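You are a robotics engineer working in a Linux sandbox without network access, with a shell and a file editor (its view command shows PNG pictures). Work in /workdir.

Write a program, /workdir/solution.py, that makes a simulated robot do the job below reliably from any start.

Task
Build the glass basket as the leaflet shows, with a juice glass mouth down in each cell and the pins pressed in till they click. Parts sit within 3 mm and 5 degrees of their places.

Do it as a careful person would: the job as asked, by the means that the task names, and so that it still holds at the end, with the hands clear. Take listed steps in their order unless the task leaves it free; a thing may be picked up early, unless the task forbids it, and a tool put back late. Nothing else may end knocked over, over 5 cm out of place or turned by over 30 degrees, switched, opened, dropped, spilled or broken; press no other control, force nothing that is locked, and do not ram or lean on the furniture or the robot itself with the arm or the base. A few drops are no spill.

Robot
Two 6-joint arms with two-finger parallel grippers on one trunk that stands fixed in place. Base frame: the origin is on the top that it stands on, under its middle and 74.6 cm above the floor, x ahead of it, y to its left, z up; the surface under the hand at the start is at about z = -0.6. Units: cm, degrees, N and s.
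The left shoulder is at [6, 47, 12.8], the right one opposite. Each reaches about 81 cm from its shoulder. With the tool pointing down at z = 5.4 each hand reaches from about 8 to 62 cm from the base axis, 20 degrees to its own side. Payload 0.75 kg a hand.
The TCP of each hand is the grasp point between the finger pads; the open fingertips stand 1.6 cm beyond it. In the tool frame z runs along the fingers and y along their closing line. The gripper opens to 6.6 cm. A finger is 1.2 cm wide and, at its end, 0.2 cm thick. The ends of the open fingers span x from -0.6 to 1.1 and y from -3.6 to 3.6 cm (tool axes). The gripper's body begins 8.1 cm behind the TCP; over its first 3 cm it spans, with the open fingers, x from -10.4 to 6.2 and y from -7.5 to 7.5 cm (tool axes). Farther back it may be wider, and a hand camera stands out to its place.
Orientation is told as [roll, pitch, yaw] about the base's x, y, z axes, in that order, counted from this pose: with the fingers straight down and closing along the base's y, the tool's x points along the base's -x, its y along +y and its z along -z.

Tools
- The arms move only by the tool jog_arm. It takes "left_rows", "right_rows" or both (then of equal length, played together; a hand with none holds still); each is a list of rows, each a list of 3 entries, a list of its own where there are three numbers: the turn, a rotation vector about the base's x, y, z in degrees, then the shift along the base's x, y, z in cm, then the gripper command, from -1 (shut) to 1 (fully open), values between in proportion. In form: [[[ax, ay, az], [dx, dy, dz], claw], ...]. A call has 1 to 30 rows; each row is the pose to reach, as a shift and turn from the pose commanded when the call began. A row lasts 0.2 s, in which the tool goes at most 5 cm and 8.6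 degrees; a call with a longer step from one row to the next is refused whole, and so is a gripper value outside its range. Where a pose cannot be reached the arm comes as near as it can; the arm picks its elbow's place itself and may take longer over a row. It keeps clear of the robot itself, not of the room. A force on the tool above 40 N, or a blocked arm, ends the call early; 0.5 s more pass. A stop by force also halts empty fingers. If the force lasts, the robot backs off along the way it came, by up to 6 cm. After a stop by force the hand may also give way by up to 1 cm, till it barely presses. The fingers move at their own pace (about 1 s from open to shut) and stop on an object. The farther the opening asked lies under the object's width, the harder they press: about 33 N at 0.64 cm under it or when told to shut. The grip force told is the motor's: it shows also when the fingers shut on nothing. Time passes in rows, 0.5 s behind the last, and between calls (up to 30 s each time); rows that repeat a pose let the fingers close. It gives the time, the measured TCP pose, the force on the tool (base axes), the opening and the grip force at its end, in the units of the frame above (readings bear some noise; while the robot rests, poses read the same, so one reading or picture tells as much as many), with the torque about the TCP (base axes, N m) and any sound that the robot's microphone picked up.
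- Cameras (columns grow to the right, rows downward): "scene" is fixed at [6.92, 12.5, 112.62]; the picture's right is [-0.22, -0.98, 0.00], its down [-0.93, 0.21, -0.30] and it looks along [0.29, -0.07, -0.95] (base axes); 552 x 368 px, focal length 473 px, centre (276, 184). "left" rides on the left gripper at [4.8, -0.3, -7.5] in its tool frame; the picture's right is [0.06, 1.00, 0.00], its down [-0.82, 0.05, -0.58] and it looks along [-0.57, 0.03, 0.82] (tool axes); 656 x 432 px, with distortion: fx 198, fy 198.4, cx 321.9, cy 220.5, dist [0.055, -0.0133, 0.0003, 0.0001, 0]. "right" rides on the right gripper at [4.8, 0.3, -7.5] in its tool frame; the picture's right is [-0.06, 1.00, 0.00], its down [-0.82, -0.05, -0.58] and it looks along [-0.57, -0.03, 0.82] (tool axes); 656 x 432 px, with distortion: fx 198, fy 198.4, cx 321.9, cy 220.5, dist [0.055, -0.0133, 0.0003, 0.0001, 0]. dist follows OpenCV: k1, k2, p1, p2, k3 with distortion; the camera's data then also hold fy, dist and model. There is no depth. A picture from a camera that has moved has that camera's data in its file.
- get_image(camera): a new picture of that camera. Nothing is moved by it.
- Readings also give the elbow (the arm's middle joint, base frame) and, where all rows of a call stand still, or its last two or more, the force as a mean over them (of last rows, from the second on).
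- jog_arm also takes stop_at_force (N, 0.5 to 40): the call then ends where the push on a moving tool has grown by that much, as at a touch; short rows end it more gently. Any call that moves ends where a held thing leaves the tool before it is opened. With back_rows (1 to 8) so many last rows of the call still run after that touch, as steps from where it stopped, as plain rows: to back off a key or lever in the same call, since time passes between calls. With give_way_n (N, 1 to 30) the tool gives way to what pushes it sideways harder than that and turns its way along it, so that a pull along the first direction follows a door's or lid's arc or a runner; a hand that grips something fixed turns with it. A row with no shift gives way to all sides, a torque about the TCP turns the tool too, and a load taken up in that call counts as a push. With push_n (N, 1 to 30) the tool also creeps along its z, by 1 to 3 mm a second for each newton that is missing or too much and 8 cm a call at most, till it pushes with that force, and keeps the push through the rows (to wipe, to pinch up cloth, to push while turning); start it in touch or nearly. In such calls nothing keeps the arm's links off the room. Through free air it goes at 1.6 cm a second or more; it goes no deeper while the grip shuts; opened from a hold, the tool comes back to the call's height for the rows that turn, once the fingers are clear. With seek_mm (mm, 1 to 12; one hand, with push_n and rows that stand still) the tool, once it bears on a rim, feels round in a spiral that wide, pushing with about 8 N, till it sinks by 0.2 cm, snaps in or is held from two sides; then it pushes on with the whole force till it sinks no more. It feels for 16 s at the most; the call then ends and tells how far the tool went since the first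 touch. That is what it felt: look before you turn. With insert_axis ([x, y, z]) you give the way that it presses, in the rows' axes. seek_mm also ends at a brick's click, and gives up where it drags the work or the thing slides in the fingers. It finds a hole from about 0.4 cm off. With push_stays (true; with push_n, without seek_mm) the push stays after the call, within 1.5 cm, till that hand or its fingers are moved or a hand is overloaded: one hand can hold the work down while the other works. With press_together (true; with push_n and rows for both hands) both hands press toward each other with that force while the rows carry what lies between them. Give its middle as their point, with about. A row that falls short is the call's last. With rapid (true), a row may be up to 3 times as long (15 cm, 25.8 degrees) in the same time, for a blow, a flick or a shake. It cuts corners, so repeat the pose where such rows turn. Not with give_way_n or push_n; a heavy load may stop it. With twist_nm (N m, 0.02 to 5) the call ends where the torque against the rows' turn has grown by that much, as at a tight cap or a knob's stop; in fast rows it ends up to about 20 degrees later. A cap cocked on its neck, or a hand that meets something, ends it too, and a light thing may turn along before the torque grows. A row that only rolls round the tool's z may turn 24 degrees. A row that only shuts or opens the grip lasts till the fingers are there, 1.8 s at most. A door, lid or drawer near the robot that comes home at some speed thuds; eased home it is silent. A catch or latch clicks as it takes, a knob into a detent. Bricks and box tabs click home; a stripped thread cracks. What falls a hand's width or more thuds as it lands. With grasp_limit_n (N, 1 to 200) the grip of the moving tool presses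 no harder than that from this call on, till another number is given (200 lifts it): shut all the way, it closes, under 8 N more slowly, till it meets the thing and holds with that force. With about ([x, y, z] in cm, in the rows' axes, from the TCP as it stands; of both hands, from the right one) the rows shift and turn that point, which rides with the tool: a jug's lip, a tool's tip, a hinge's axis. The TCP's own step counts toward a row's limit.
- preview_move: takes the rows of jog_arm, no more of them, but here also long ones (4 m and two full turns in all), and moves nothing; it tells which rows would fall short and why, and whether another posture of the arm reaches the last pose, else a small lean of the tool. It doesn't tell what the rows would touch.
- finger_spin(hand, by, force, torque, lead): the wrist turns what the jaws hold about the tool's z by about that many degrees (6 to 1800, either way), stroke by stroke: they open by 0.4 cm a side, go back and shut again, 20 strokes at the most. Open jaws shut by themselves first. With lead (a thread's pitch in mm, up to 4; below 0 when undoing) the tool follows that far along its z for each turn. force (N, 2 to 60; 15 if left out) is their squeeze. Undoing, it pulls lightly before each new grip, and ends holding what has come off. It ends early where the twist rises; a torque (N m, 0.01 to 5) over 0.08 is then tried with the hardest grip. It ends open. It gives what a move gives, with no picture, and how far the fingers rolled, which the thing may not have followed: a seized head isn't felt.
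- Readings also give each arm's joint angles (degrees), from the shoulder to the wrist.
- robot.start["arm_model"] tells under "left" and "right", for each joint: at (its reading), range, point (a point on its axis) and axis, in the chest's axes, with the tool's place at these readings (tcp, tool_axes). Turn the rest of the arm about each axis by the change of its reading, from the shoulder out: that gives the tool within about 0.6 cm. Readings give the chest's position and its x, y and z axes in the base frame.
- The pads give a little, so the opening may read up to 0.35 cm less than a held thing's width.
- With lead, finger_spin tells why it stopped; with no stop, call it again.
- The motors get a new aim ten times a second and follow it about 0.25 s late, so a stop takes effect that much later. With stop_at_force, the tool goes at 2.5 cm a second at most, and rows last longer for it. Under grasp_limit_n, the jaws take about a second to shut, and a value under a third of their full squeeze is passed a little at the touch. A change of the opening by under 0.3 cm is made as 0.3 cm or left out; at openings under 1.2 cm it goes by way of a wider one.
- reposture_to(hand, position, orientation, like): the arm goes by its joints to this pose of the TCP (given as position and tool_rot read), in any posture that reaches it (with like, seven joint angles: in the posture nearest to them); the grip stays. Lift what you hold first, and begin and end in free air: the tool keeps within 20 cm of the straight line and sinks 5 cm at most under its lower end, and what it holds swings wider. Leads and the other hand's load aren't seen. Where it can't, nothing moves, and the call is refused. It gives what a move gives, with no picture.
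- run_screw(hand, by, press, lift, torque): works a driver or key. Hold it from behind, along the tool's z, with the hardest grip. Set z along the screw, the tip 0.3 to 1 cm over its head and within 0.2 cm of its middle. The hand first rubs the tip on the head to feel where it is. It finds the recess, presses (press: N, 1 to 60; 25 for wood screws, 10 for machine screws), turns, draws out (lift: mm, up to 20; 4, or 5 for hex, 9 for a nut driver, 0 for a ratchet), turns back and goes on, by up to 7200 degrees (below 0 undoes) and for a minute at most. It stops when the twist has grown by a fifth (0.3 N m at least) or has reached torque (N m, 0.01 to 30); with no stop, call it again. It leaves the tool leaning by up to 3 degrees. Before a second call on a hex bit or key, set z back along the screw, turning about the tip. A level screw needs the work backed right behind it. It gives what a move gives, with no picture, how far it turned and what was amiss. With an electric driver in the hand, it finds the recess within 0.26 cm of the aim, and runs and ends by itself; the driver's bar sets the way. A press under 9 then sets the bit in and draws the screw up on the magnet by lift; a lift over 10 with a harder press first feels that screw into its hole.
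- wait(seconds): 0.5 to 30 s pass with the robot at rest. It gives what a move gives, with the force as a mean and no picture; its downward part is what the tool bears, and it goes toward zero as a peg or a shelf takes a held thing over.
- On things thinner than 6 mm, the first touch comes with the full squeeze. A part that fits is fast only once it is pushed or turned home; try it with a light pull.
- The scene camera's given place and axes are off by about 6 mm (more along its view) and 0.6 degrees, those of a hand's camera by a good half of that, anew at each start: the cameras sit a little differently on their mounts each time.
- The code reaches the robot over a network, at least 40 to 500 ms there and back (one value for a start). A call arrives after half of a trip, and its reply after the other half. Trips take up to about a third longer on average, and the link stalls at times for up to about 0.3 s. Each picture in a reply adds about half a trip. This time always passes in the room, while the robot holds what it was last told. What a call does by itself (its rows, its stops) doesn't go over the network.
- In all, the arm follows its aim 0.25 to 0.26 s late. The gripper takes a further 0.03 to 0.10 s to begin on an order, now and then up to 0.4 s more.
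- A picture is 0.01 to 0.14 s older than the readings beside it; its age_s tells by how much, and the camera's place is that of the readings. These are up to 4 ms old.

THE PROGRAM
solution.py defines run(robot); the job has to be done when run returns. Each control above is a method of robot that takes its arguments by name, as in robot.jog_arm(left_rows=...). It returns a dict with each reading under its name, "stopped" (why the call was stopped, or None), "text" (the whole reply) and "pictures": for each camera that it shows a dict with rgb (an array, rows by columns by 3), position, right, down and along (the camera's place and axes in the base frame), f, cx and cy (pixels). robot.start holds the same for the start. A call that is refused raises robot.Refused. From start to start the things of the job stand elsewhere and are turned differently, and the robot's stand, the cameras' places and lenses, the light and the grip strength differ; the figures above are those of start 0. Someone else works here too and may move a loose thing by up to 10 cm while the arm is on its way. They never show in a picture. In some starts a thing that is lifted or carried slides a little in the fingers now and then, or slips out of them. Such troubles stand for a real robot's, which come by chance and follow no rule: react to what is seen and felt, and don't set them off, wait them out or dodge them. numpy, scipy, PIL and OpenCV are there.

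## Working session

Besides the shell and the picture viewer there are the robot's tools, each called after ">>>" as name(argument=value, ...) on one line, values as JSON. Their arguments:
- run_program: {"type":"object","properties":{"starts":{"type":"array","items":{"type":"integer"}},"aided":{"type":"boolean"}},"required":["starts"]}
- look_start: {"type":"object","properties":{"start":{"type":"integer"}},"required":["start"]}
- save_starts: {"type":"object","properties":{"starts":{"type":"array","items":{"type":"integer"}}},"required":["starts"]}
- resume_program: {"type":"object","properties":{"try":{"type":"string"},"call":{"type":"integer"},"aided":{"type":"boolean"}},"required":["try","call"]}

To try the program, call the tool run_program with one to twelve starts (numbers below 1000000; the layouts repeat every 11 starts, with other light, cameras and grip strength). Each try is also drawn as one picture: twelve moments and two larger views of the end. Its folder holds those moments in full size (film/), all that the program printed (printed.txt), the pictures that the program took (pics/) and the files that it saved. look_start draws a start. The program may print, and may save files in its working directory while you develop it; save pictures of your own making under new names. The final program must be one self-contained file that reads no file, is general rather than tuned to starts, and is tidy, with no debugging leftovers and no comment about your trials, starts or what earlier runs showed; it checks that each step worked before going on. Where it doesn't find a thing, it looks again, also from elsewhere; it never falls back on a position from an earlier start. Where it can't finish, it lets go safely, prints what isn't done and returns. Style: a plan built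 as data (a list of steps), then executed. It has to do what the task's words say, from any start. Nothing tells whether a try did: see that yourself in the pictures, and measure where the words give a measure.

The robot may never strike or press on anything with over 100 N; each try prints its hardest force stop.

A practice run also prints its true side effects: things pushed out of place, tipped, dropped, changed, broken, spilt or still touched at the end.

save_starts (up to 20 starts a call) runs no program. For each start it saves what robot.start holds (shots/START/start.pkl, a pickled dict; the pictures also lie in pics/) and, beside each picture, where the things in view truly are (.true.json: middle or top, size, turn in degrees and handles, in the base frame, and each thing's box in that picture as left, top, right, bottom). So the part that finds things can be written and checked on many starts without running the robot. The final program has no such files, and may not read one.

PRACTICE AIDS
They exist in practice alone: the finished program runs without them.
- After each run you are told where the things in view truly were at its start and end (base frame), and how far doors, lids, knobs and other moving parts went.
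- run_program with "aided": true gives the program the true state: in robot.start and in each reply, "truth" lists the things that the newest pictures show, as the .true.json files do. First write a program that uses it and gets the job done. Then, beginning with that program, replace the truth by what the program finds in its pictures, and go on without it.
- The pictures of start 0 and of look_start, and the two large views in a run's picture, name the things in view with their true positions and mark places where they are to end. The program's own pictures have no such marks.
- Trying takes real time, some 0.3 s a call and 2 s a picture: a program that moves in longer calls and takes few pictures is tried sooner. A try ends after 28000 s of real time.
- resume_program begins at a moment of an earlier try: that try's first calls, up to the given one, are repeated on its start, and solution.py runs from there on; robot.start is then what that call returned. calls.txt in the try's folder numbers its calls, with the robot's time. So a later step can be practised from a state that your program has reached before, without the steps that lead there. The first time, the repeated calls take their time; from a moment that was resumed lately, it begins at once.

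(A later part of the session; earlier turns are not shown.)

```bash
cd /workdir && cat src/k_*.py src/l_*.py
```

```text
# ---------------------------------------------------------------- handling

MEETINGS = list(product(((42, 3, 26), (34, -3, 23)), (0, 40, -40), (0, 45)))  # place, swing and rise of an offered part
NUDGES = [0.11 * math.sqrt(k) * rot(137.5 * k * EZ) @ EX for k in range(12)]  # a widening spiral
HARDEST_PRESS = 33


def reach_for(scene, way, play):
    """Close in on a part, look again from near by, and shut the fingers on it."""
    hand, part, grip = way.hand, way.part, way.grip
    held = way.tool @ inv(skewed(grip)) @ grip.tool
    across = (part.pose @ held)[:3, 1]
    up = part.pose[:3, 2] if part.base in scene.hands else unit(EZ - across[2] * across)
    depth = min(3.4, ((apply(part.pose, part.kind.shape.points) - (part.pose @ held @ FINGERTIPS)[:3, 3]) @ up).max())
    travel(scene, hand, raised(part.pose @ way.tool, depth + 2.5, up))
    if part.base in scene.things:
        refresh(scene, part.base, hand)
    part.loosen(play, part.foot)
    expected = part.pose
    if part.kind is GLASS and part.base is scene.table and abs(expected[2, 2]) > 0.99:
        seen = check_glass(scene, hand, part) and lean(inv(expected) @ part.pose) < 90
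    else:
        seen = scene.sight(hand, part, SURE if part.kind is FRAME else FAIR)
        part.lost = None if seen or part.base in scene.hands else expected[:3, 3]
    if not seen:
        raise Trouble(f"the {part.kind.name} is not where it was")
    goal, hand.way_out = part.pose @ way.tool, up
    if part.base in scene.things:  # the fingers will right it in its seat
        goal = pose(goal[:3, 3], expected @ way.tool)
    if grip.width + grip.spare < FULL_GAP:
        hand.grip(grip.width + grip.spare)
    hand.trim(raised(goal, depth + 0.8, up), 0.2)
    if depth < 1.3:  # so flat that the tips have to touch what it lies on
        hand.slide(raised(goal, -0.4), 0.4, free=False)
    else:
        hand.slide(goal)
        hand.trim(goal)
    hand.grip(0)
    if abs(hand.gap - grip.width + 0.1) > 0.45 or hand.gap < 0.15:
        raise Trouble(f"the fingers missed the {part.kind.name}")
    if part.base not in scene.hands:
        part.home = part.base, part.local
    scene.done.discard(part.built_by)
    off = gap_to(inv(hand.pose) @ goal, np.eye(4)) * (1, 0, 1, 0, 1, 0)
    part.settle(hand, moved(np.eye(4), off) @ inv(held), np.zeros(6))
    hand.load, part.built_by, part.makeshift = part, None, grip.makeshift


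def let_go(hand, up=EZ):
    """Open a little, draw back till the fingers are clear, and only then open wide."""
    hand.load, hand.way_out = None, up
    hand.grip(hand.gap + 0.9)
    hand.slide(raised(hand.pose, 4.6, up))
    hand.way_out = None
    hand.grip(FULL_GAP)


def check_load(scene, hand, *watchers):
    """Find how the part sits in the fingers by now."""
    if hand.gap < 0.15:
        raise Trouble(f"the {hand.load.kind.name} has slipped out")
    hand.load.loosen(SLIPPED, hand.pose @ pose(1.1 * EZ))
    inspect(scene, hand.load, hand, *watchers)


def fetch(scene, step):
    """Pick up the part that is easiest to bring to a place. One that sits there badly goes first, then any that is not upright."""
    job, base = step.job, scene.the(step.job.base)
    for part in scene.loose(job.kind):
        if part.lost is not None:
            hunt(scene, part)
    misplaced = [part for part in scene.loose(job.kind) if part.base is base]
    if job.kind is GLASS and not misplaced:
        find_glasses(scene)
    parts = misplaced or [part for part in scene.loose(job.kind) if lean(part.pose) > 8]
    parts = parts or (scene.all(PIN) if job.kind is PIN else scene.loose(job.kind))
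    if not parts:
        raise Trouble(f"no {job.kind.name} is to be seen")
    way = choose(scene, parts, job.kind.grips, raised(base.pose @ step.place, job.drop), job.stops[0] - job.drop)
    lift = job.stops[1] + 0.6 if way.part.base is base else job.lift
    stand_by(scene, scene.other(way.hand))
    reach_for(scene, way, job.play)
    way.hand.rise(lift)
    return way.hand


def hand_over(scene, giver, step):
    """Offer a part, top first, to the other hand, which takes it as it has to be held."""
    taker, part, job = scene.other(giver), giver.load, step.job
    side, around = 1 if taker is scene.left else -1, scene.surroundings(None, part)
    grips = placings(scene, taker, part, [grip for grip in part.kind.grips if not grip.skew],
                     raised(scene.the(job.base).pose @ step.place, job.drop), job.stops[0] - job.drop)
    offers = []
    for rank, (place, swing, rise) in enumerate(MEETINGS):
        frame = pose(np.multiply(place, (1, side, 1)), rot(swing * EZ) @ rot(side * (rise - 90) * EX))
        tools = [frame @ flat(0, 0, 0, spin) @ inv(part.local) for spin in ROUND]
        offers += [(giver.arm.strain(tool) + (giver.arm.inverse(tool)[5] / 200) ** 2 + 0.5 * bool(rank), tool) for tool in tools]
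    best, offer = Way(IMPOSSIBLE), None
    for cost, tool in sorted(offers, key=lambda entry: entry[0])[:80]:
        if cost + min(grip.cost for grip in grips) + 1 < best.cost and room(giver, tool, giver.gap, around.blocks, True) > 1:
            way = picking(taker, part, grips, tool @ part.local, giver.solid(tool, giver.gap + 1).add(around).blocks)
            if cost + way.cost < best.cost:
                best, offer = way._replace(cost=cost + way.cost), tool
    if offer is None:
        raise Trouble(f"the {part.kind.name} cannot be handed over")
    travel(scene, giver, offer)
    check_load(scene, giver)
    reach_for(scene, best, OFFERED)
    let_go(giver, -giver.pose[:3, 2])
    stand_by(scene, giver)
    return taker


def set_in(scene, hand, job, place):
    """Lower the held part into its place by stages, watched by both hands; start over where it catches."""
    part, base, other = hand.load, scene.the(job.base), scene.other(hand)
    hover, entry, *stages = job.stops
    blocks = scene.surroundings(None, part).blocks
    tool = best_turn(hand, part.kind, raised(base.pose @ place, job.drop), inv(part.local), hand.gap + 0.7,
                     hover - job.drop, blocks)[1]
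    if tool is None:
        raise Trouble(f"the hand cannot reach the place of the {part.kind.name}")
    place = inv(base.pose) @ raised(tool, -job.drop) @ part.local
    while stages[-1] < job.drop and room(hand, raised(tool, stages[-1] - job.drop), hand.gap + 0.7, blocks) < 0.45:
        stages[-1] += 0.5

    def goal(height):
        return base.pose @ pose(aside + nudge + height * EZ) @ place @ inv(part.local)

    def watch(base_shows=part.kind is not FRAME):
        if base_shows:
            refresh(scene, base, hand, other)
        check_load(scene, hand, other)

    def lower(top, bottom):
        for height in np.linspace(top, bottom - 0.25, 2 + int((top - bottom) / 0.9))[1:]:
            hand.slide(goal(height), 0.45, free=False)
            if gap_to(hand.pose, goal(height))[2] > 0.8:
                break
        watch()
        return riding(part, raised(base.pose @ place, bottom)) < min(0.9, 0.4 * (top - bottom))

    aside, nudge = np.zeros((2, 3))
    travel(scene, hand, goal(hover))
    for nudge in NUDGES:
        watch(True)
        hand.way_out = EZ
        hand.trim(goal(hover), 1, inv(hand.pose) @ part.foot)
        hand.trim(goal(entry + 0.6), 0.3, inv(hand.pose) @ part.foot)
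        watch()
        hand.trim(goal(entry), 0.1, inv(hand.pose) @ part.foot)
        if all(lower(*heights) for heights in pairwise([entry] + stages)):
            break
        leaning = (inv(base.pose) @ part.pose)[:3, 2] * (1, 1, 0)
        aside = aside + 0.15 * unit(leaning) * (norm(leaning) > 0.06)  # it leans away from where it caught
        hand.slide(raised(hand.pose, goal(hover)[2, 3] - hand.pose[2, 3]), 0.5)
        hand.way_out = None
    else:
        raise Trouble(f"the {part.kind.name} does not go into its place")
    part.settle(base, raised(place, job.stops[-1]), job.rest)
    let_go(hand)
    if part.kind is not FRAME:
        refresh(scene, base, hand, other)
    confirm(scene, part, hand)


def riding(part, frame):
    """By how much a part's highest-riding point is above where that pose would have it."""
    return (apply(part.pose, part.kind.shape.points) - apply(frame, part.kind.shape.points))[:, 2].max()


def offset(part, place):
    """How far a part's middle is from where its place would have it."""
    middle = -part.kind.height / 2 * EZ
    return apply(part.local, middle) - apply(place, middle)


def centre(scene, glass, place):
    """Take hold of a glass that stands to one side of its cell and set it down in the middle."""
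    basket = glass.base
    way = choose(scene, [glass], GLASS.grips, basket.pose @ place, 0)
    hand = way.hand
    stand_by(scene, scene.other(hand))
    reach_for(scene, way, NUDGED)
    goal = pose(((basket.pose @ place)[:3, 3] - glass.foot[:3, 3]) * (1, 1, 0)) @ hand.pose
    hand.trim(raised(goal, 0.5), 0.1, inv(hand.pose) @ glass.foot)
    hand.slide(raised(goal, -0.1), 0.3, free=False)
    glass.settle(basket, place, UPRIGHT)
    let_go(hand)
    refresh(scene, basket, hand, scene.other(hand))
    confirm(scene, glass, hand)


def build_in(scene, step):
    job = step.job
    hand = next((hand for hand in scene.hands if hand.load), None) or fetch(scene, step)
    part = hand.load
    if part.makeshift:
        hand = hand_over(scene, hand, step)
    set_in(scene, hand, job, step.place)
    for _ in range(2):
        if part.kind is GLASS and norm(offset(part, step.place)[:2]) > 0.25:
            centre(scene, part, step.place)
    place, slack = raised(step.place, job.stops[-1]), 0.45 + 0.2 * job.stops[-1]
    off = offset(part, place)
    if norm(off[:2]) > 0.8 or off[2] > slack or riding(part, part.base.pose @ place) > 2 * slack or lean(part.local) > 12:
        raise Trouble(f"the {part.kind.name} does not sit right")
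    part.built_by = step.label
    if part.kind is FRAME:  # from now on the basket is followed by its frame, which hides its rim
        basket = part.base
        part.put(scene.table, flat(*part.pose[:2, 3], basket.pose[2, 3] + FRAME_HEIGHT, bearing(basket.pose[:3, 0])), NUDGED)
        part.loosen((0, 0, 0.08, 0.2, 0.2, 0))
        basket.settle(part, inv(step.place), np.zeros(6))


def press_home(scene, step):
    """Press a pin down with the shut fingers till it clicks."""
    base = scene.the(step.job.base)
    pin = min(scene.all(PIN), key=lambda pin: norm((pin.pose - base.pose @ step.place)[:3, 3]))
    way = choose(scene, [pin], PRESS_GRIPS, base.pose @ step.place, 3)
    hand, other = way.hand, scene.other(way.hand)
    stand_by(scene, other)
    travel(scene, hand, raised(pin.pose @ way.tool, 4))
    refresh(scene, base, hand, other)
    pin.loosen(step.job.rest)
    inspect(scene, pin, hand, other)
    goal, hand.way_out = pin.pose @ way.tool, EZ
    hand.grip(0)
    hand.trim(raised(goal, 0.8))
    depth, force, clicked = 0, 0, False
    while not clicked and force < HARDEST_PRESS and depth < 8 and goal[2, 3] - hand.pose[2, 3] < 4.5:
        reply = hand.slide(raised(goal, -depth), 0.25, free=False)
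        clicked = any(sound in str(reply.get("heard")) for sound in ("click", "snap"))
        force = norm(reply[hand.side + "_ft_force"])
        depth += 0.5 if force < 22 else 0.25
    hand.slide(raised(hand.pose, 5))
    hand.way_out = None
    hand.grip(FULL_GAP)
    refresh(scene, base, hand, other)
    pin.settle(base, step.place, step.job.rest)
    confirm(scene, pin, hand)
    if offset(pin, step.place)[2] > (0.7 if clicked else 0.45):
        raise Trouble("the pin has not clicked home")


def back_off(scene):
    """After a trouble: get the fingers clear, and find out whether they still hold their parts."""
    for hand in scene.hands:
        if hand.load:
            hand.grip(0)
            if hand.gap < 0.15:
                hand.load.lost = apply(hand.load.pose, hand.load.kind.shape.points.mean(0))
                hand.load.settle(*hand.load.home, NUDGED)
                hand.load = None
        if hand.way_out is not None and hand.load:
            hand.slide(raised(hand.pose, 6))
            hand.way_out = None
        elif hand.way_out is not None:
            let_go(hand, hand.way_out)


def recover(scene, step):
    """Back off, and find again the big things that a step needs."""
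    back_off(scene)
    free = [hand for hand in scene.hands if not hand.load]
    for hand in free:
        stand_by(scene, hand)
    if step.job:
        needed = [scene.the(BASKET).root] + [part.root for part in scene.loose(step.job.kind)[:len(free) - 1]]
        for thing in needed:
            if thing.kind.name in LANDMARKS and thing.lost is None:
                hand = free[0 if thing.pose[1, 3] > 10 else -1]
                if len(free) == 2 or not scene.seek(hand, thing, FAIR):
                    find(scene, hand, thing)
                stand_by(scene, hand)


def put_back(scene, hand):
    """Set a held part down where it was picked up."""
    part = hand.load
    base, local = part.home
    tool = best_turn(hand, part.kind, base.pose @ local, inv(part.local), hand.gap + 0.7, 5, scene.surroundings(None, part).blocks)[1]
    if tool is not None:
        travel(scene, hand, raised(tool, 7))
        hand.trim(raised(tool, 4))
        hand.slide(tool, 0.45, free=False)
        part.settle(base, local, NUDGED)
        let_go(hand)


def clear_hands(scene, _step=None):
    back_off(scene)
    for hand in scene.hands:
        if hand.load:
            put_back(scene, hand)
        stand_by(scene, hand)


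# ---------------------------------------------------------------- the plan
# A job tells how a kind of part is built into its base:
#   play   how loosely it stands where it is picked up
#   lift   how far it has to rise to come free there
#   stops  heights over its place: to hover at, to line up at, and to check at on the way down
#   drop   from how high it may be left to slide in by itself
#   rest   how closely it is to be expected at its last stop once it is let go

Job = namedtuple("Job", "kind base play lift stops drop rest")
Step = namedtuple("Step", "label action job place", defaults=(None, None))
IN_CLIPS = (0.08, 0.2, 0.03, 0.1, 2.5, 0.4)
IN_GROOVES = (0.1, 0.1, 0.4, 1.5, 1.5, 0.5)
LONG_DIVIDERS = Job(LONG_DIVIDER, BASKET, IN_CLIPS, 3.4, (8.5, 6.5, 4.7, 0), 2, IN_GROOVES)
SHORT_DIVIDERS = Job(SHORT_DIVIDER, BASKET, IN_CLIPS, 3.4, (8.5, 6.5, 4.2, 0), 2, IN_GROOVES)
GLASSES = Job(GLASS, BASKET, STANDING, 3, (11, 6.7, 3.8, 0), 0, UPRIGHT)
FRAMES = Job(FRAME, BASKET, NUDGED, 3, (6, 1.5, 0), 0, (0.3, 0.3, 0.3, 1.5, 1.5, 1))
PINS = Job(PIN, FRAME, (0.08, 0.08, 0.08, 1.2, 1.2, 0), 4.5, (8, 6.15, 3.2), 3.2, (0.08, 0.08, 0.6, 0.8, 0.8, 0))
TAGS = Job(TAG, BASKET, (0.1, 0.25, 0.05, 0.3, 2, 1), 3, (5, 2.8, 0), 0, (0.12, 0.12, 0.3, 1.5, 2, 1))

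DIVIDER_TOP = FLOOR + DIVIDER_HEIGHT
ROWS = {"rear": 1, "middle": 0, "front": -1}
COLUMNS = {"left": 1, "centre": 0, "right": -1}
POSTS = {f"{row} {column} pin": pose(POST * (a, b, 0) + PIN_HEAD * EZ)
         for column, b in reversed(COLUMNS.items()) for row, a in ROWS.items() if a * b}
PLAN = [
    Step("find the parts", survey),
    *[Step(f"set in the {row} long divider", build_in, LONG_DIVIDERS, flat(a * GROOVE[0], 0, DIVIDER_TOP))
      for row, a in ROWS.items() if a],
    *[Step(f"set in the {column} short divider", build_in, SHORT_DIVIDERS, flat(0, b * GROOVE[1], DIVIDER_TOP, 90))
      for column, b in COLUMNS.items() if b],
    *[Step(f"stand a glass mouth down in the {row} {column} cell", build_in, GLASSES,
           pose(2 * GROOVE * (a, b, 0) + (FLOOR + GLASS_HEIGHT) * EZ))
      for column, b in COLUMNS.items() for row, a in ROWS.items()],
    Step("put on the frame", build_in, FRAMES, pose(FRAME_HEIGHT * EZ)),
    *[Step(f"set in the {name}", build_in, PINS, place) for name, place in POSTS.items()],
    *[Step(f"press home the {name}", press_home, PINS, place) for name, place in POSTS.items()],
    Step("slide the tag into its pocket", build_in, TAGS, pose(POCKET + TAG_HEIGHT * EZ)),
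    Step("take the hands clear", clear_hands),
]
ATTEMPTS = 5


def run(robot):
    scene, attempts, troubled = Scene(robot), Counter(), False
    while open_steps := [step for step in PLAN if step.label not in scene.done]:
        step = open_steps[0]
        attempts[step.label] += 1
        if attempts[step.label] > ATTEMPTS:
            with suppress(Trouble):
                clear_hands(scene)
            print("Not done:", "; ".join(step.label for step in open_steps if step.job))
            return
        try:
            if troubled:
                recover(scene, step)
            step.action(scene, step)
            scene.done.add(step.label)
            troubled = False
        except Trouble as trouble:
            print(f"Trouble with '{step.label}': {trouble}")
            troubled = True
    print("The basket is built.")
```

```bash
cd /workdir && cat src/i_*.py src/j_*.py; cat dev/drop.py; cat dev/trace.py
```

```text
# ---------------------------------------------------------------- finding things

DETOURS = ((0, 0, 0), (0, 0, 35), (6, 6, -30), (-6, -6, 0), (6, -6, 20), (-6, 6, -20))
OVERVIEWS = {"frame": (0 * EZ, 5), "leaflet": (-8 * EY, 25), "basket": (0 * EZ, 20), "rack": ((4, -6, 3), 35)}
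GLASS_COUNT = 9


def find(scene, hand, thing):
    """Look for a big thing round where it is expected, from several sides if need be."""
    focus, tilt = OVERVIEWS[thing.kind.name]
    for x, y, turn in DETOURS:
        look_at(scene, hand, apply(thing.pose, focus) + (x, y, 0), 32, tilt, turn)
        thing.loosen(NUDGED)
        if scene.seek(hand, thing, 0.5):
            return
    raise Trouble(f"the {thing.kind.name} is not to be seen")


def survey(scene, _step):
    """Find the big things. Seeing them from several postures also shows how each arm's readings are off."""
    left, right = scene.hands
    basket, rack = scene.the(BASKET), scene.the(RACK)
    unchecked = [hand for hand in scene.hands if not scene.calibrate(hand)]
    for kind, *_ in WHEREABOUTS:
        find(scene, left, scene.the(kind))
    for hand in scene.hands:
        stand_by(scene, hand)
        if hand in unchecked:
            scene.calibrate(hand)
        if not scene.sight(hand, basket, SURE):
            find(scene, hand, basket)
    look_at(scene, right, apply(rack.pose, (4, -10, 3)), 30, 35, -15)
    if not scene.sight(right, rack, SURE):
        find(scene, right, rack)


def refresh(scene, thing, hand, watcher=None):
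    """Bring a big thing up to date. Whether it has been moved shows best to a hand that watches from afar."""
    root = thing.root
    root.loosen(NUDGED)
    if watcher and not (scene.sight(watcher, root, SURE) or scene.seek(watcher, root, FAIR)):
        raise Trouble(f"the {root.kind.name} is not where it was")
    scene.sight(hand, root)


def inspect(scene, part, hand, *watchers):
    """Look at a part at a hand's fingertips. That hand sees it best, unless it sees it edge on."""
    eyes = (hand,) if part.kind is GLASS or part.makeshift else watchers if part.kind.name in HELD_EDGE_ON else (hand, *watchers)
    return any([scene.sight(eye, part) for eye in eyes])


def confirm(scene, part, hand):
    """Measure a part that a hand has just left; from elsewhere, if it does not show from here."""
    if inspect(scene, part, hand, scene.other(hand)):
        return
    for turn in (0, 40, -40):
        look_at(scene, hand, part.pose[:3, 3], 20, 25, turn)
        refresh(scene, part, hand)
        if scene.sight(hand, part):
            return
    raise Trouble(f"the {part.kind.name} is not where it was put")


def tinted(view, frame):
    """Whether a picture has the tint of glass all through a glass at that pose."""
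    pixels = view.pixels(apply(frame, np.vstack([1.5 * spokes(8) - depth * EZ for depth in (1, 4.5, 8)])))
    return np.mean((sample(view.map("tint"), pixels) > 0.18) | (sample(view.clear, pixels) < 1)) > 0.7


def stances(scene, place):
    """The poses of a glass that stands there, mouth down and mouth up."""
    level = scene.table.pose @ pose((*place[:2], TRAY_FLOOR + GLASS_HEIGHT))
    return level, level @ overturned(GLASS_HEIGHT)


def check_glass(scene, hand, glass):
    """Measure a loose glass anew, either way up, and forget it if it is plainly gone. Tells whether it was seen."""
    view = hand.look()
    fits = [view.locate(scene.model(hand, glass, frame), frame, np.diag(STANDING) ** 2)
            for frame in stances(scene, glass.pose[:3, 3])]
    best = max(fits, key=lambda fit: fit.score)
    if min(fit.count for fit in fits) < 40:
        return False
    if best.score < 0.5 or not tinted(view, best.pose):
        scene.things.remove(glass)
        return False
    glass.put(scene.table, best.pose, UPRIGHT)
    return True


def spot_glasses(scene, hand, middle):
    """Add the glasses that stand round a point, either way up, and are not known yet."""
    view = hand.look()
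    fits = [view.fit(GLASS.shape, guess, np.diag(STANDING) ** 2, np.zeros(6), CLOSE_REACHES)
            for stance in stances(scene, middle) for guess in view.search(GLASS.shape, [stance], 18, 20)]
    for fit in sorted(fits, key=lambda fit: -fit.score):
        free = all(norm((fit.pose - glass.pose)[:2, 3]) > 4.4 for glass in scene.all(GLASS))
        outside = (np.abs(inv(scene.the(BASKET).pose) @ fit.pose)[:2, 3] > POST[:2]).any()
        seen = fit.score > SURE and fit.count > 45 and tinted(view, fit.pose)
        if free and outside and seen and len(scene.all(GLASS)) < GLASS_COUNT:
            scene.add(GLASS, scene.table, inv(scene.table.pose) @ fit.pose, UPRIGHT)


def find_glasses(scene):
    """Account for all the glasses that are not in the basket."""
    hand = scene.right
    unseen = [glass for glass in scene.all(GLASS) if glass.base is scene.table and abs(glass.pose[2, 2]) > 0.99]
    beside = apply(scene.the(BASKET).pose, (-3, -29, 0))
    middle = np.mean([glass.pose[:3, 3] for glass in unseen] + [beside], 0) * (1, 1, 0) + (-4, 0, 6)
    for x, y, turn in DETOURS:
        look_at(scene, hand, middle + (x, y, 0), 31, 0, turn - 10)
        unseen = [glass for glass in unseen if not check_glass(scene, hand, glass) and glass in scene.things]
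        if len(scene.all(GLASS)) < GLASS_COUNT:
            spot_glasses(scene, hand, middle + (x + 4, y, 0))
        if len(scene.all(GLASS)) == GLASS_COUNT and not unseen:
            break


# ---------------------------------------------------------------- finding a part that has fallen

HUES = {"red": (0, 11), "orange": (22, 11), "yellow": (48, 13), "green": (135, 22), "blue": (215, 18), "glass": (175, 28)}
FALLEN = np.array([0.2, 0.2, 0.2, 1.5, 1.5, 1.5])
Still = namedtuple("Still", "pose")


def thinned(values, most):
    return values[np.random.default_rng(0).permutation(len(values))[:most]]


class Trace:
    """The patches of a part's colour in one picture, leaving out the parts of its kind that are accounted for."""

    def __init__(self, scene, hand, part):
        self.view = view = copy(hand.look())
        view.camera = Still(hand.camera.pose)
        colour, blind = part.kind.shape.colours[0], (view.clear == 0).astype(np.uint8)
        for thing in scene.all(part.kind):
            if thing is not part:
                hull = cv2.convexHull(view.pixels(apply(thing.pose, thing.kind.shape.points)).astype(np.int32))
                cv2.polylines(cv2.fillConvexPoly(blind, hull, 1), [hull], True, 1, 8)
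        hue, depth, value = np.moveaxis(cv2.cvtColor(view.rgb, cv2.COLOR_RGB2HSV), -1, 0)
        vivid = (view.map("tint") > 0.18) & (depth < 0.4) if colour == "glass" else (depth > 0.35) & (value > 25)
        patches = vivid & (np.abs(wrap(hue - HUES[colour][0])) < HUES[colour][1]) & (blind == 0)
        patches = cv2.medianBlur(patches.astype(np.uint8), 3)
        self.labels = cv2.connectedComponents(patches)[1]
        self.away = cv2.distanceTransform(1 - (patches | blind), cv2.DIST_L2, 3)
        self.border = patches > cv2.erode(patches, None)
        self.outline = np.zeros((0, 2), np.float32)

    def labels_at(self, points):
        column, row = np.clip(self.view.pixels(points) + 1.5, 0, np.add(self.labels.shape[::-1], 1)).astype(int).T
        return np.pad(self.labels, 1)[row, column]

    def keep(self, points):
        """Take the patches on which these points lie to be the part's."""
        own = self.border & np.isin(self.labels, self.labels_at(points))
        self.outline = thinned(np.argwhere(own)[:, ::-1], 50).astype(np.float32)

    def misfit(self, clouds):
        """For each cloud of points, how far it lies off the patches, and their outline off it."""
        pixels = self.view.pixels(clouds).astype(np.float32)
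        squares = ((pixels ** 2).sum(2, keepdims=True) - 2 * pixels @ self.outline.T).min(1) + (self.outline ** 2).sum(1)
        return np.log1p(sample(self.away, pixels) ** 2 / 4).mean(1) + np.log1p(np.abs(squares) / 9).sum(1) / 50


def likely_poses(traces, shape, spots, floor):
    """Poses in which a shape covers its patches: the best of many that touch the spots, bettered by chance steps."""
    chance, middle = np.random.default_rng(0), shape.points.mean(0)
    points = thinned(shape.points, 200) - middle

    def misfit(places, axes):
        clouds = points @ axes.transpose(0, 2, 1) + places[:, None]
        return sum(trace.misfit(clouds) for trace in traces) + np.maximum(floor - clouds[..., 2].min(1), 0) / 2

    def bettered(place, turn):
        for size in np.geomspace(1, 0.03, 24):
            steps = size * chance.normal(size=(48, 6)) * (chance.random((48, 6)) < 0.6) * np.linspace(0, 1, 48)[:, None]
            places, axes = place + 2.5 * steps[:, :3], Rotation.from_rotvec(0.5 * steps[:, 3:]).as_matrix() @ turn
            misfits = misfit(places, axes)
            place, turn = places[misfits.argmin()], axes[misfits.argmin()]
        return misfits.min(), pose(place, turn) @ pose(-middle)

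    found = []
    for _ in range(20):
        axes = Rotation.from_quat(chance.normal(size=(400, 4))).as_matrix()
        places = chance.choice(spots, 400) - (axes @ chance.choice(points, 400)[..., None])[..., 0]
        places[::2] = spots.mean(0)
        best = misfit(places, axes).argmin()
        found.append(bettered(places[best], axes[best]))
    return [frame for _, frame in sorted(found, key=lambda entry: entry[0])[:6]]


def lettering(view, frame):
    """How much darker the tag is where its word should be than at its other end."""
    rows = [[(0, y, -depth) for y in np.linspace(-1.5, 1.5, 20)] for depth in (TAG_WORD, TAG_HEIGHT - TAG_WORD)]
    pixels = view.pixels(apply(frame, rows))
    word, blank = sample(view.map("orange"), pixels).mean(1)
    return np.clip(blank - word, -0.2, 0.2) * sample(view.clear, pixels).min()


def polished(scene, hand, part, views, frame):
    """Draw a pose onto the edges in several pictures. Returns how well it meets them, and the pose."""
    covariance = np.diag(3 * FALLEN) ** 2
    for reaches in (WIDE_REACHES[1:], CLOSE_REACHES):
        merits = []
        for view in views:
            fit = view.fit(scene.model(hand, part, frame), frame, covariance, np.zeros(6), reaches)
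            frame = fit.pose
            covariance = np.linalg.inv(np.linalg.inv(covariance) + fit.information) + np.diag(WOBBLE) ** 2
            merits.append(fit.score * min(1, fit.count / 25) + (lettering(view, frame) if part.kind is TAG else 0))
    return np.mean(sorted(merits)[1:]), frame


def hunt(scene, part):
    """Find a part round where it was last seen, however it lies, by its colour in pictures from several sides."""
    hand = scene.left if part.lost[1] > 0 else scene.right
    kind, floor = part.kind, scene.table.pose[2, 3]
    stand_by(scene, scene.other(hand))
    for distance, swing in ((24, 35), (32, -25)):
        traces, middle = [], np.r_[part.lost[:2], floor + 3]
        for tilt, turn in ((25, -swing), (0, 0), (40, 0), (25, swing)):
            look_at(scene, hand, middle, distance + 8 * (kind is FRAME), tilt, turn)
            refresh(scene, scene.the(RACK), hand)
            traces.append(Trace(scene, hand, part))
        spots = np.mgrid[-22:22:0.4, -22:22:0.4, -2.8:13:0.4].reshape(3, -1).T + middle
        spots = spots[sum(trace.labels_at(spots) > 0 for trace in traces) > 1]
        for trace in traces:
            spots = thinned(spots, 30000)
            spots = spots[sample(trace.away, trace.view.pixels(spots)) < 3] if len(spots) else spots
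        if len(spots) < 5:
            continue
        for trace in traces:
            trace.keep(spots)
        guesses = [frame @ flip for frame in likely_poses(traces, kind.shape, spots, floor)
                   for flip in (np.eye(4), overturned(kind.height))]
        merit, frame = max((polished(scene, hand, part, [trace.view for trace in traces], guess)
                            for guess in guesses + [part.pose]), key=lambda entry: entry[0])
        if merit > FAIR:
            if kind.turns is ROUND:
                frame = frame @ flat(0, 0, 0, bearing(frame[2]))
            part.put(scene.table, frame, FALLEN)
            part.lost = None
            return
    raise Trouble(f"the {kind.name} is not to be found")


# ==== dev: injected drops
_rng = None; _dropped = set(); _fetch = fetch
def fetch(scene, step):
    global _rng
    hand = _fetch(scene, step)
    _rng = _rng or np.random.default_rng(int(abs(scene.left.robot.start['pictures']['left']['rgb'].sum())) + SALT)
    if step.label in _dropped: return hand
    _dropped.add(step.label); part = hand.load
    way = unit((scene.the(BASKET).pose @ step.place - part.pose)[:3, 3] * (1, 1, 0))
    hand.slide(raised(hand.pose, 1.5 + 4 * (part.kind is FRAME)))
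    turn = _rng.normal(size=3) * 5
    if part.kind is GLASS: turn = 22 * hand.pose[:3, 1] * _rng.choice([-1, 1]); way = way * .2
    hand.slide(moved(hand.pose, np.r_[way * _rng.uniform(0.5, 3.5) * (1 + 1.5 * (part.kind is FRAME)), turn]))
    print('DROP', part.kind.name)
    hand.grip(FULL_GAP); hand.slide(raised(hand.pose, 3 * (part.kind is FRAME or part.kind is GLASS) + .5) @ pose(-2.5 * EZ))
    raise Trouble('dropped on purpose')
def run(robot):
    scene, troubled = Scene(robot), False
    for step in [PLAN[k] for k in STEPS]:
        for attempt in range(4):
            try:
                if troubled: recover(scene, step)
                step.action(scene, step); scene.done.add(step.label); troubled = False; print('DONE', step.label); break
            except Trouble as trouble: troubled = True
        else:
            print('FAILED', step.label)
            with suppress(Trouble): clear_hands(scene)
            if any(h.load for h in scene.hands): return
            scene.things = [t for t in scene.things if t.kind.name in LANDMARKS or t.lost is None and (t.kind is not step.job.kind or abs(t.pose[2, 2]) > .98)]
SALT = 0; STEPS = [0, 1, 3, 5, 14, 15, 23]


# ======================================================== development tracing
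import pickle, traceback, sys, time
np.set_printoptions(suppress=True, linewidth=250, precision=2)
_T = dict(n=0, t=0, depth=0); _MOVES = []; _FITS = []; _TRACES = []; _LOG = open('log.txt', 'w')
def _fmt(x): return '[' + ' '.join(f'{v:.2f}'.rstrip('0').rstrip('.').replace('0.', '.') if abs(v) < 1 else f'{v:.3g}' for v in x) + ']' if isinstance(x, (np.ndarray, list)) and not isinstance(x[0], str) else x
def _log(*a): _print(_T['n'], *[_fmt(x) for x in a], file=_LOG, flush=True)
class _Robot:
    def __init__(s, r): s.r, s.start, s.Refused = r, r.start, r.Refused
    def __getattr__(s, name):
        def call(**k):
            _T['n'] += 1; r = getattr(s.r, name)(**k); _T['t'] = r.get('t', _T['t'])
            if name != 'get_image': _T['reply'] = r; 'click' in r['text'] and _log('!! CLICK', [l for l in r['text'].split(chr(10)) if 'click' in l])
            extra = {a: b for a, b in r.items() if a not in s.start and 'mean' not in a and a != 'taken' and 'allow' not in a and 'so far' not in a}
            if extra or r.get('stopped'): _log('!!', r.get('stopped') or str(extra)[:200])
            return r
        return call
def _wrap(owner, name, after=None, before=None):
    old = globals()[name] if owner is None else getattr(owner, name)
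    def new(*a, **k):
        st = before(*a, **k) if before else None
        _T['depth'] += 1
        try: r = old(*a, **k)
        finally: _T['depth'] -= 1
        if after: after(r, st, *a, **k)
        return r
    globals().__setitem__(name, new) if owner is None else setattr(owner, name, new)
_wrap(View, '__init__', lambda r, st, v, p, h: v.__dict__.update(n=_T['n']))
_wrap(View, 'fit', lambda r, st, v, *a: _T.setdefault('fits', []).append(r))
_wrap(View, 'locate', lambda r, st, *a: _T.update(located=r))
def _seen(word):
    def before(sc, h, th, *a, **k): h.look(); _T.update(fits=[], pre=dict(prior=th.pose, cam0=h.camera.pose, tool0=h.pose, doubt=sc.belief.doubt(sc.sensitivity(h, th)), blocks=sc.surroundings(h, th).blocks.astype(np.float32))); return th.pose
    def after(r, st, sc, h, th, *a, **k):
        b = _T['located'] if word == 'sight' else max(_T['fits'], key=lambda f: f.score * (f.count > 40), default=None)
        if b is None: return _log(word, h.side, th.kind.name, r, 'no fits')
        _log(word, h.side, f'pic{h.look().n}', th.kind.name, r, f'{b.score:.2f} n{b.count} x{len(_T["fits"])}', gap_to(b.pose, st), 'at', th.pose[:3, 3])
        _FITS.append(dict(n=h.look().n, side=h.side, kind=th.kind.name, ok=r, score=b.score, pose=th.pose if r else b.pose, tool=h.pose, camera=h.camera.pose, gap=h.gap, all=[(t.kind.name, t.pose) for t in sc.things if t is not th], **_T['pre']))
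    _wrap(Scene, word, after, before)
_seen('sight'); _seen('seek')
_wrap(Scene, 'calibrate', lambda r, st, sc, h: _log('calibrate', h.side, r, sc.belief.mean[h.camera.part]))
_wrap(Scene, '__init__', lambda r, st, sc, *a: _T.update(scene=sc))
_wrap(Hand, 'play', lambda r, st, h, path, free=True, **k: _MOVES.append(dict(n=_T['n'], side=h.side, q0=st[0], slack=st[1], path=np.array(path), q=h.arm.joints, free=free, load=h.load is not None, C=h.command, sense=h.sense)), lambda h, *a, **k: (h.arm.joints, h.sense))
_wrap(Hand, 'slide', lambda r, st, h, goal, *a, **k: _log('slide', h.side, goal[:3, 3], 'off', gap_to(h.pose, goal), 'F', r[h.side + '_ft_force'], 'gap', h.gap))
_wrap(Hand, 'grip', lambda r, st, h, o, **k: _log('grip', h.side, round(o, 2), h.gap, _T['reply'][h.side + '_finger_force'], 'moved', gap_to(h.pose, st)), lambda h, *a, **k: h.pose)
_wrap(None, 'travel', lambda r, st, sc, h, goal, *a, **k: _log('travel', h.side, goal[:3, 3], 'off', gap_to(h.pose, goal), 'q', h.arm.joints.round()))
_wrap(None, 'choose', lambda w, st, *a: _log('== choose', w.part.kind.name, f'{w.cost:.1f}', w.hand.side, 'tip', (w.grip.tool @ FINGERTIPS)[:3, 3], 'tilt', round(180 - lean(w.grip.tool)), 'skew', w.grip.skew, 'from', w.part.pose[:3, 3]))
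_wrap(None, 'riding', lambda r, st, p, f: _log('-- riding', p.kind.name, round(r, 2), gap_to(p.pose, f)))
_wrap(None, 'spot_glasses', lambda r, st, sc, h, *a: _log('spot', f'pic{h.look().n}', *[f'{"du"[int(g.pose[2, 2] < 0)]}{g.pose[:2, 3].round(1)}' for g in sc.loose(GLASS)]))
_wrap(None, 'confirm', lambda r, st, sc, p, h: _log('++ placed', p.kind.name, gap_to(p.local, st)), lambda sc, p, h: p.local)
_wrap(None, 'polished', lambda r, st, *a: _T.setdefault('merits', []).append(r[0]))
_wrap(Trace, '__init__', lambda r, st, t, sc, h, p: _TRACES.append(dict(n=t.view.n, kind=p.kind.name, tool=h.pose, camera=h.camera.pose, gap=h.gap, lost=p.lost, home=p.pose, floor=sc.table.pose[2, 3], blocks=sc.surroundings(h, p).blocks, all=[(x.kind.name, x.pose) for x in sc.things if x is not p])))
_wrap(None, 'hunt', lambda r, st, sc, p: _log('>> hunted', p.kind.name, np.sort(_T.pop('merits'))[::-1][:8], 'at', p.pose[:3, 3], 'z', p.pose[:3, 2], 'x', p.pose[:3, 0]))
_wrap(None, 'reach_for', None, lambda sc, w, p: w.part.base in sc.hands and _log('== handover', f'{w.cost:.1f}', w.hand.side, 'tilt', round(180 - lean(w.grip.tool)), w.part.pose[:3, 3], w.part.pose[:3, 2]))
_wrap(None, 'centre', None, lambda *a: _log('++ centre'))
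Trouble.__init__ = lambda s, m='': (_log('?? TROUBLE', m), _T.update(tr=_T.get('tr', 0) + 1, last=f"{_T['n']} {m}"), Exception.__init__(s, m))[2]
_print = print
def print(*a): _log('>>', *a)
_run = run
def run(robot):
    t = time.process_time()
    try: _run(_Robot(robot))
    except Exception: _print(traceback.format_exc()[-400:]); _log(traceback.format_exc())
    sc = _T['scene']; _log('cal', *[sc.belief.mean[h.arm.part] for h in sc.hands], 'table', sc.table.pose[2, 3], 'cpu', time.process_time() - t)
    _print('built', len(sc.done), '/', len(PLAN), 'troubles', _T.get('tr', 0), _T.get('last', '')[:90])
    pickle.dump(dict(moves=_MOVES, fits=_FITS, traces=_TRACES), open('trace.pkl', 'wb'))
```

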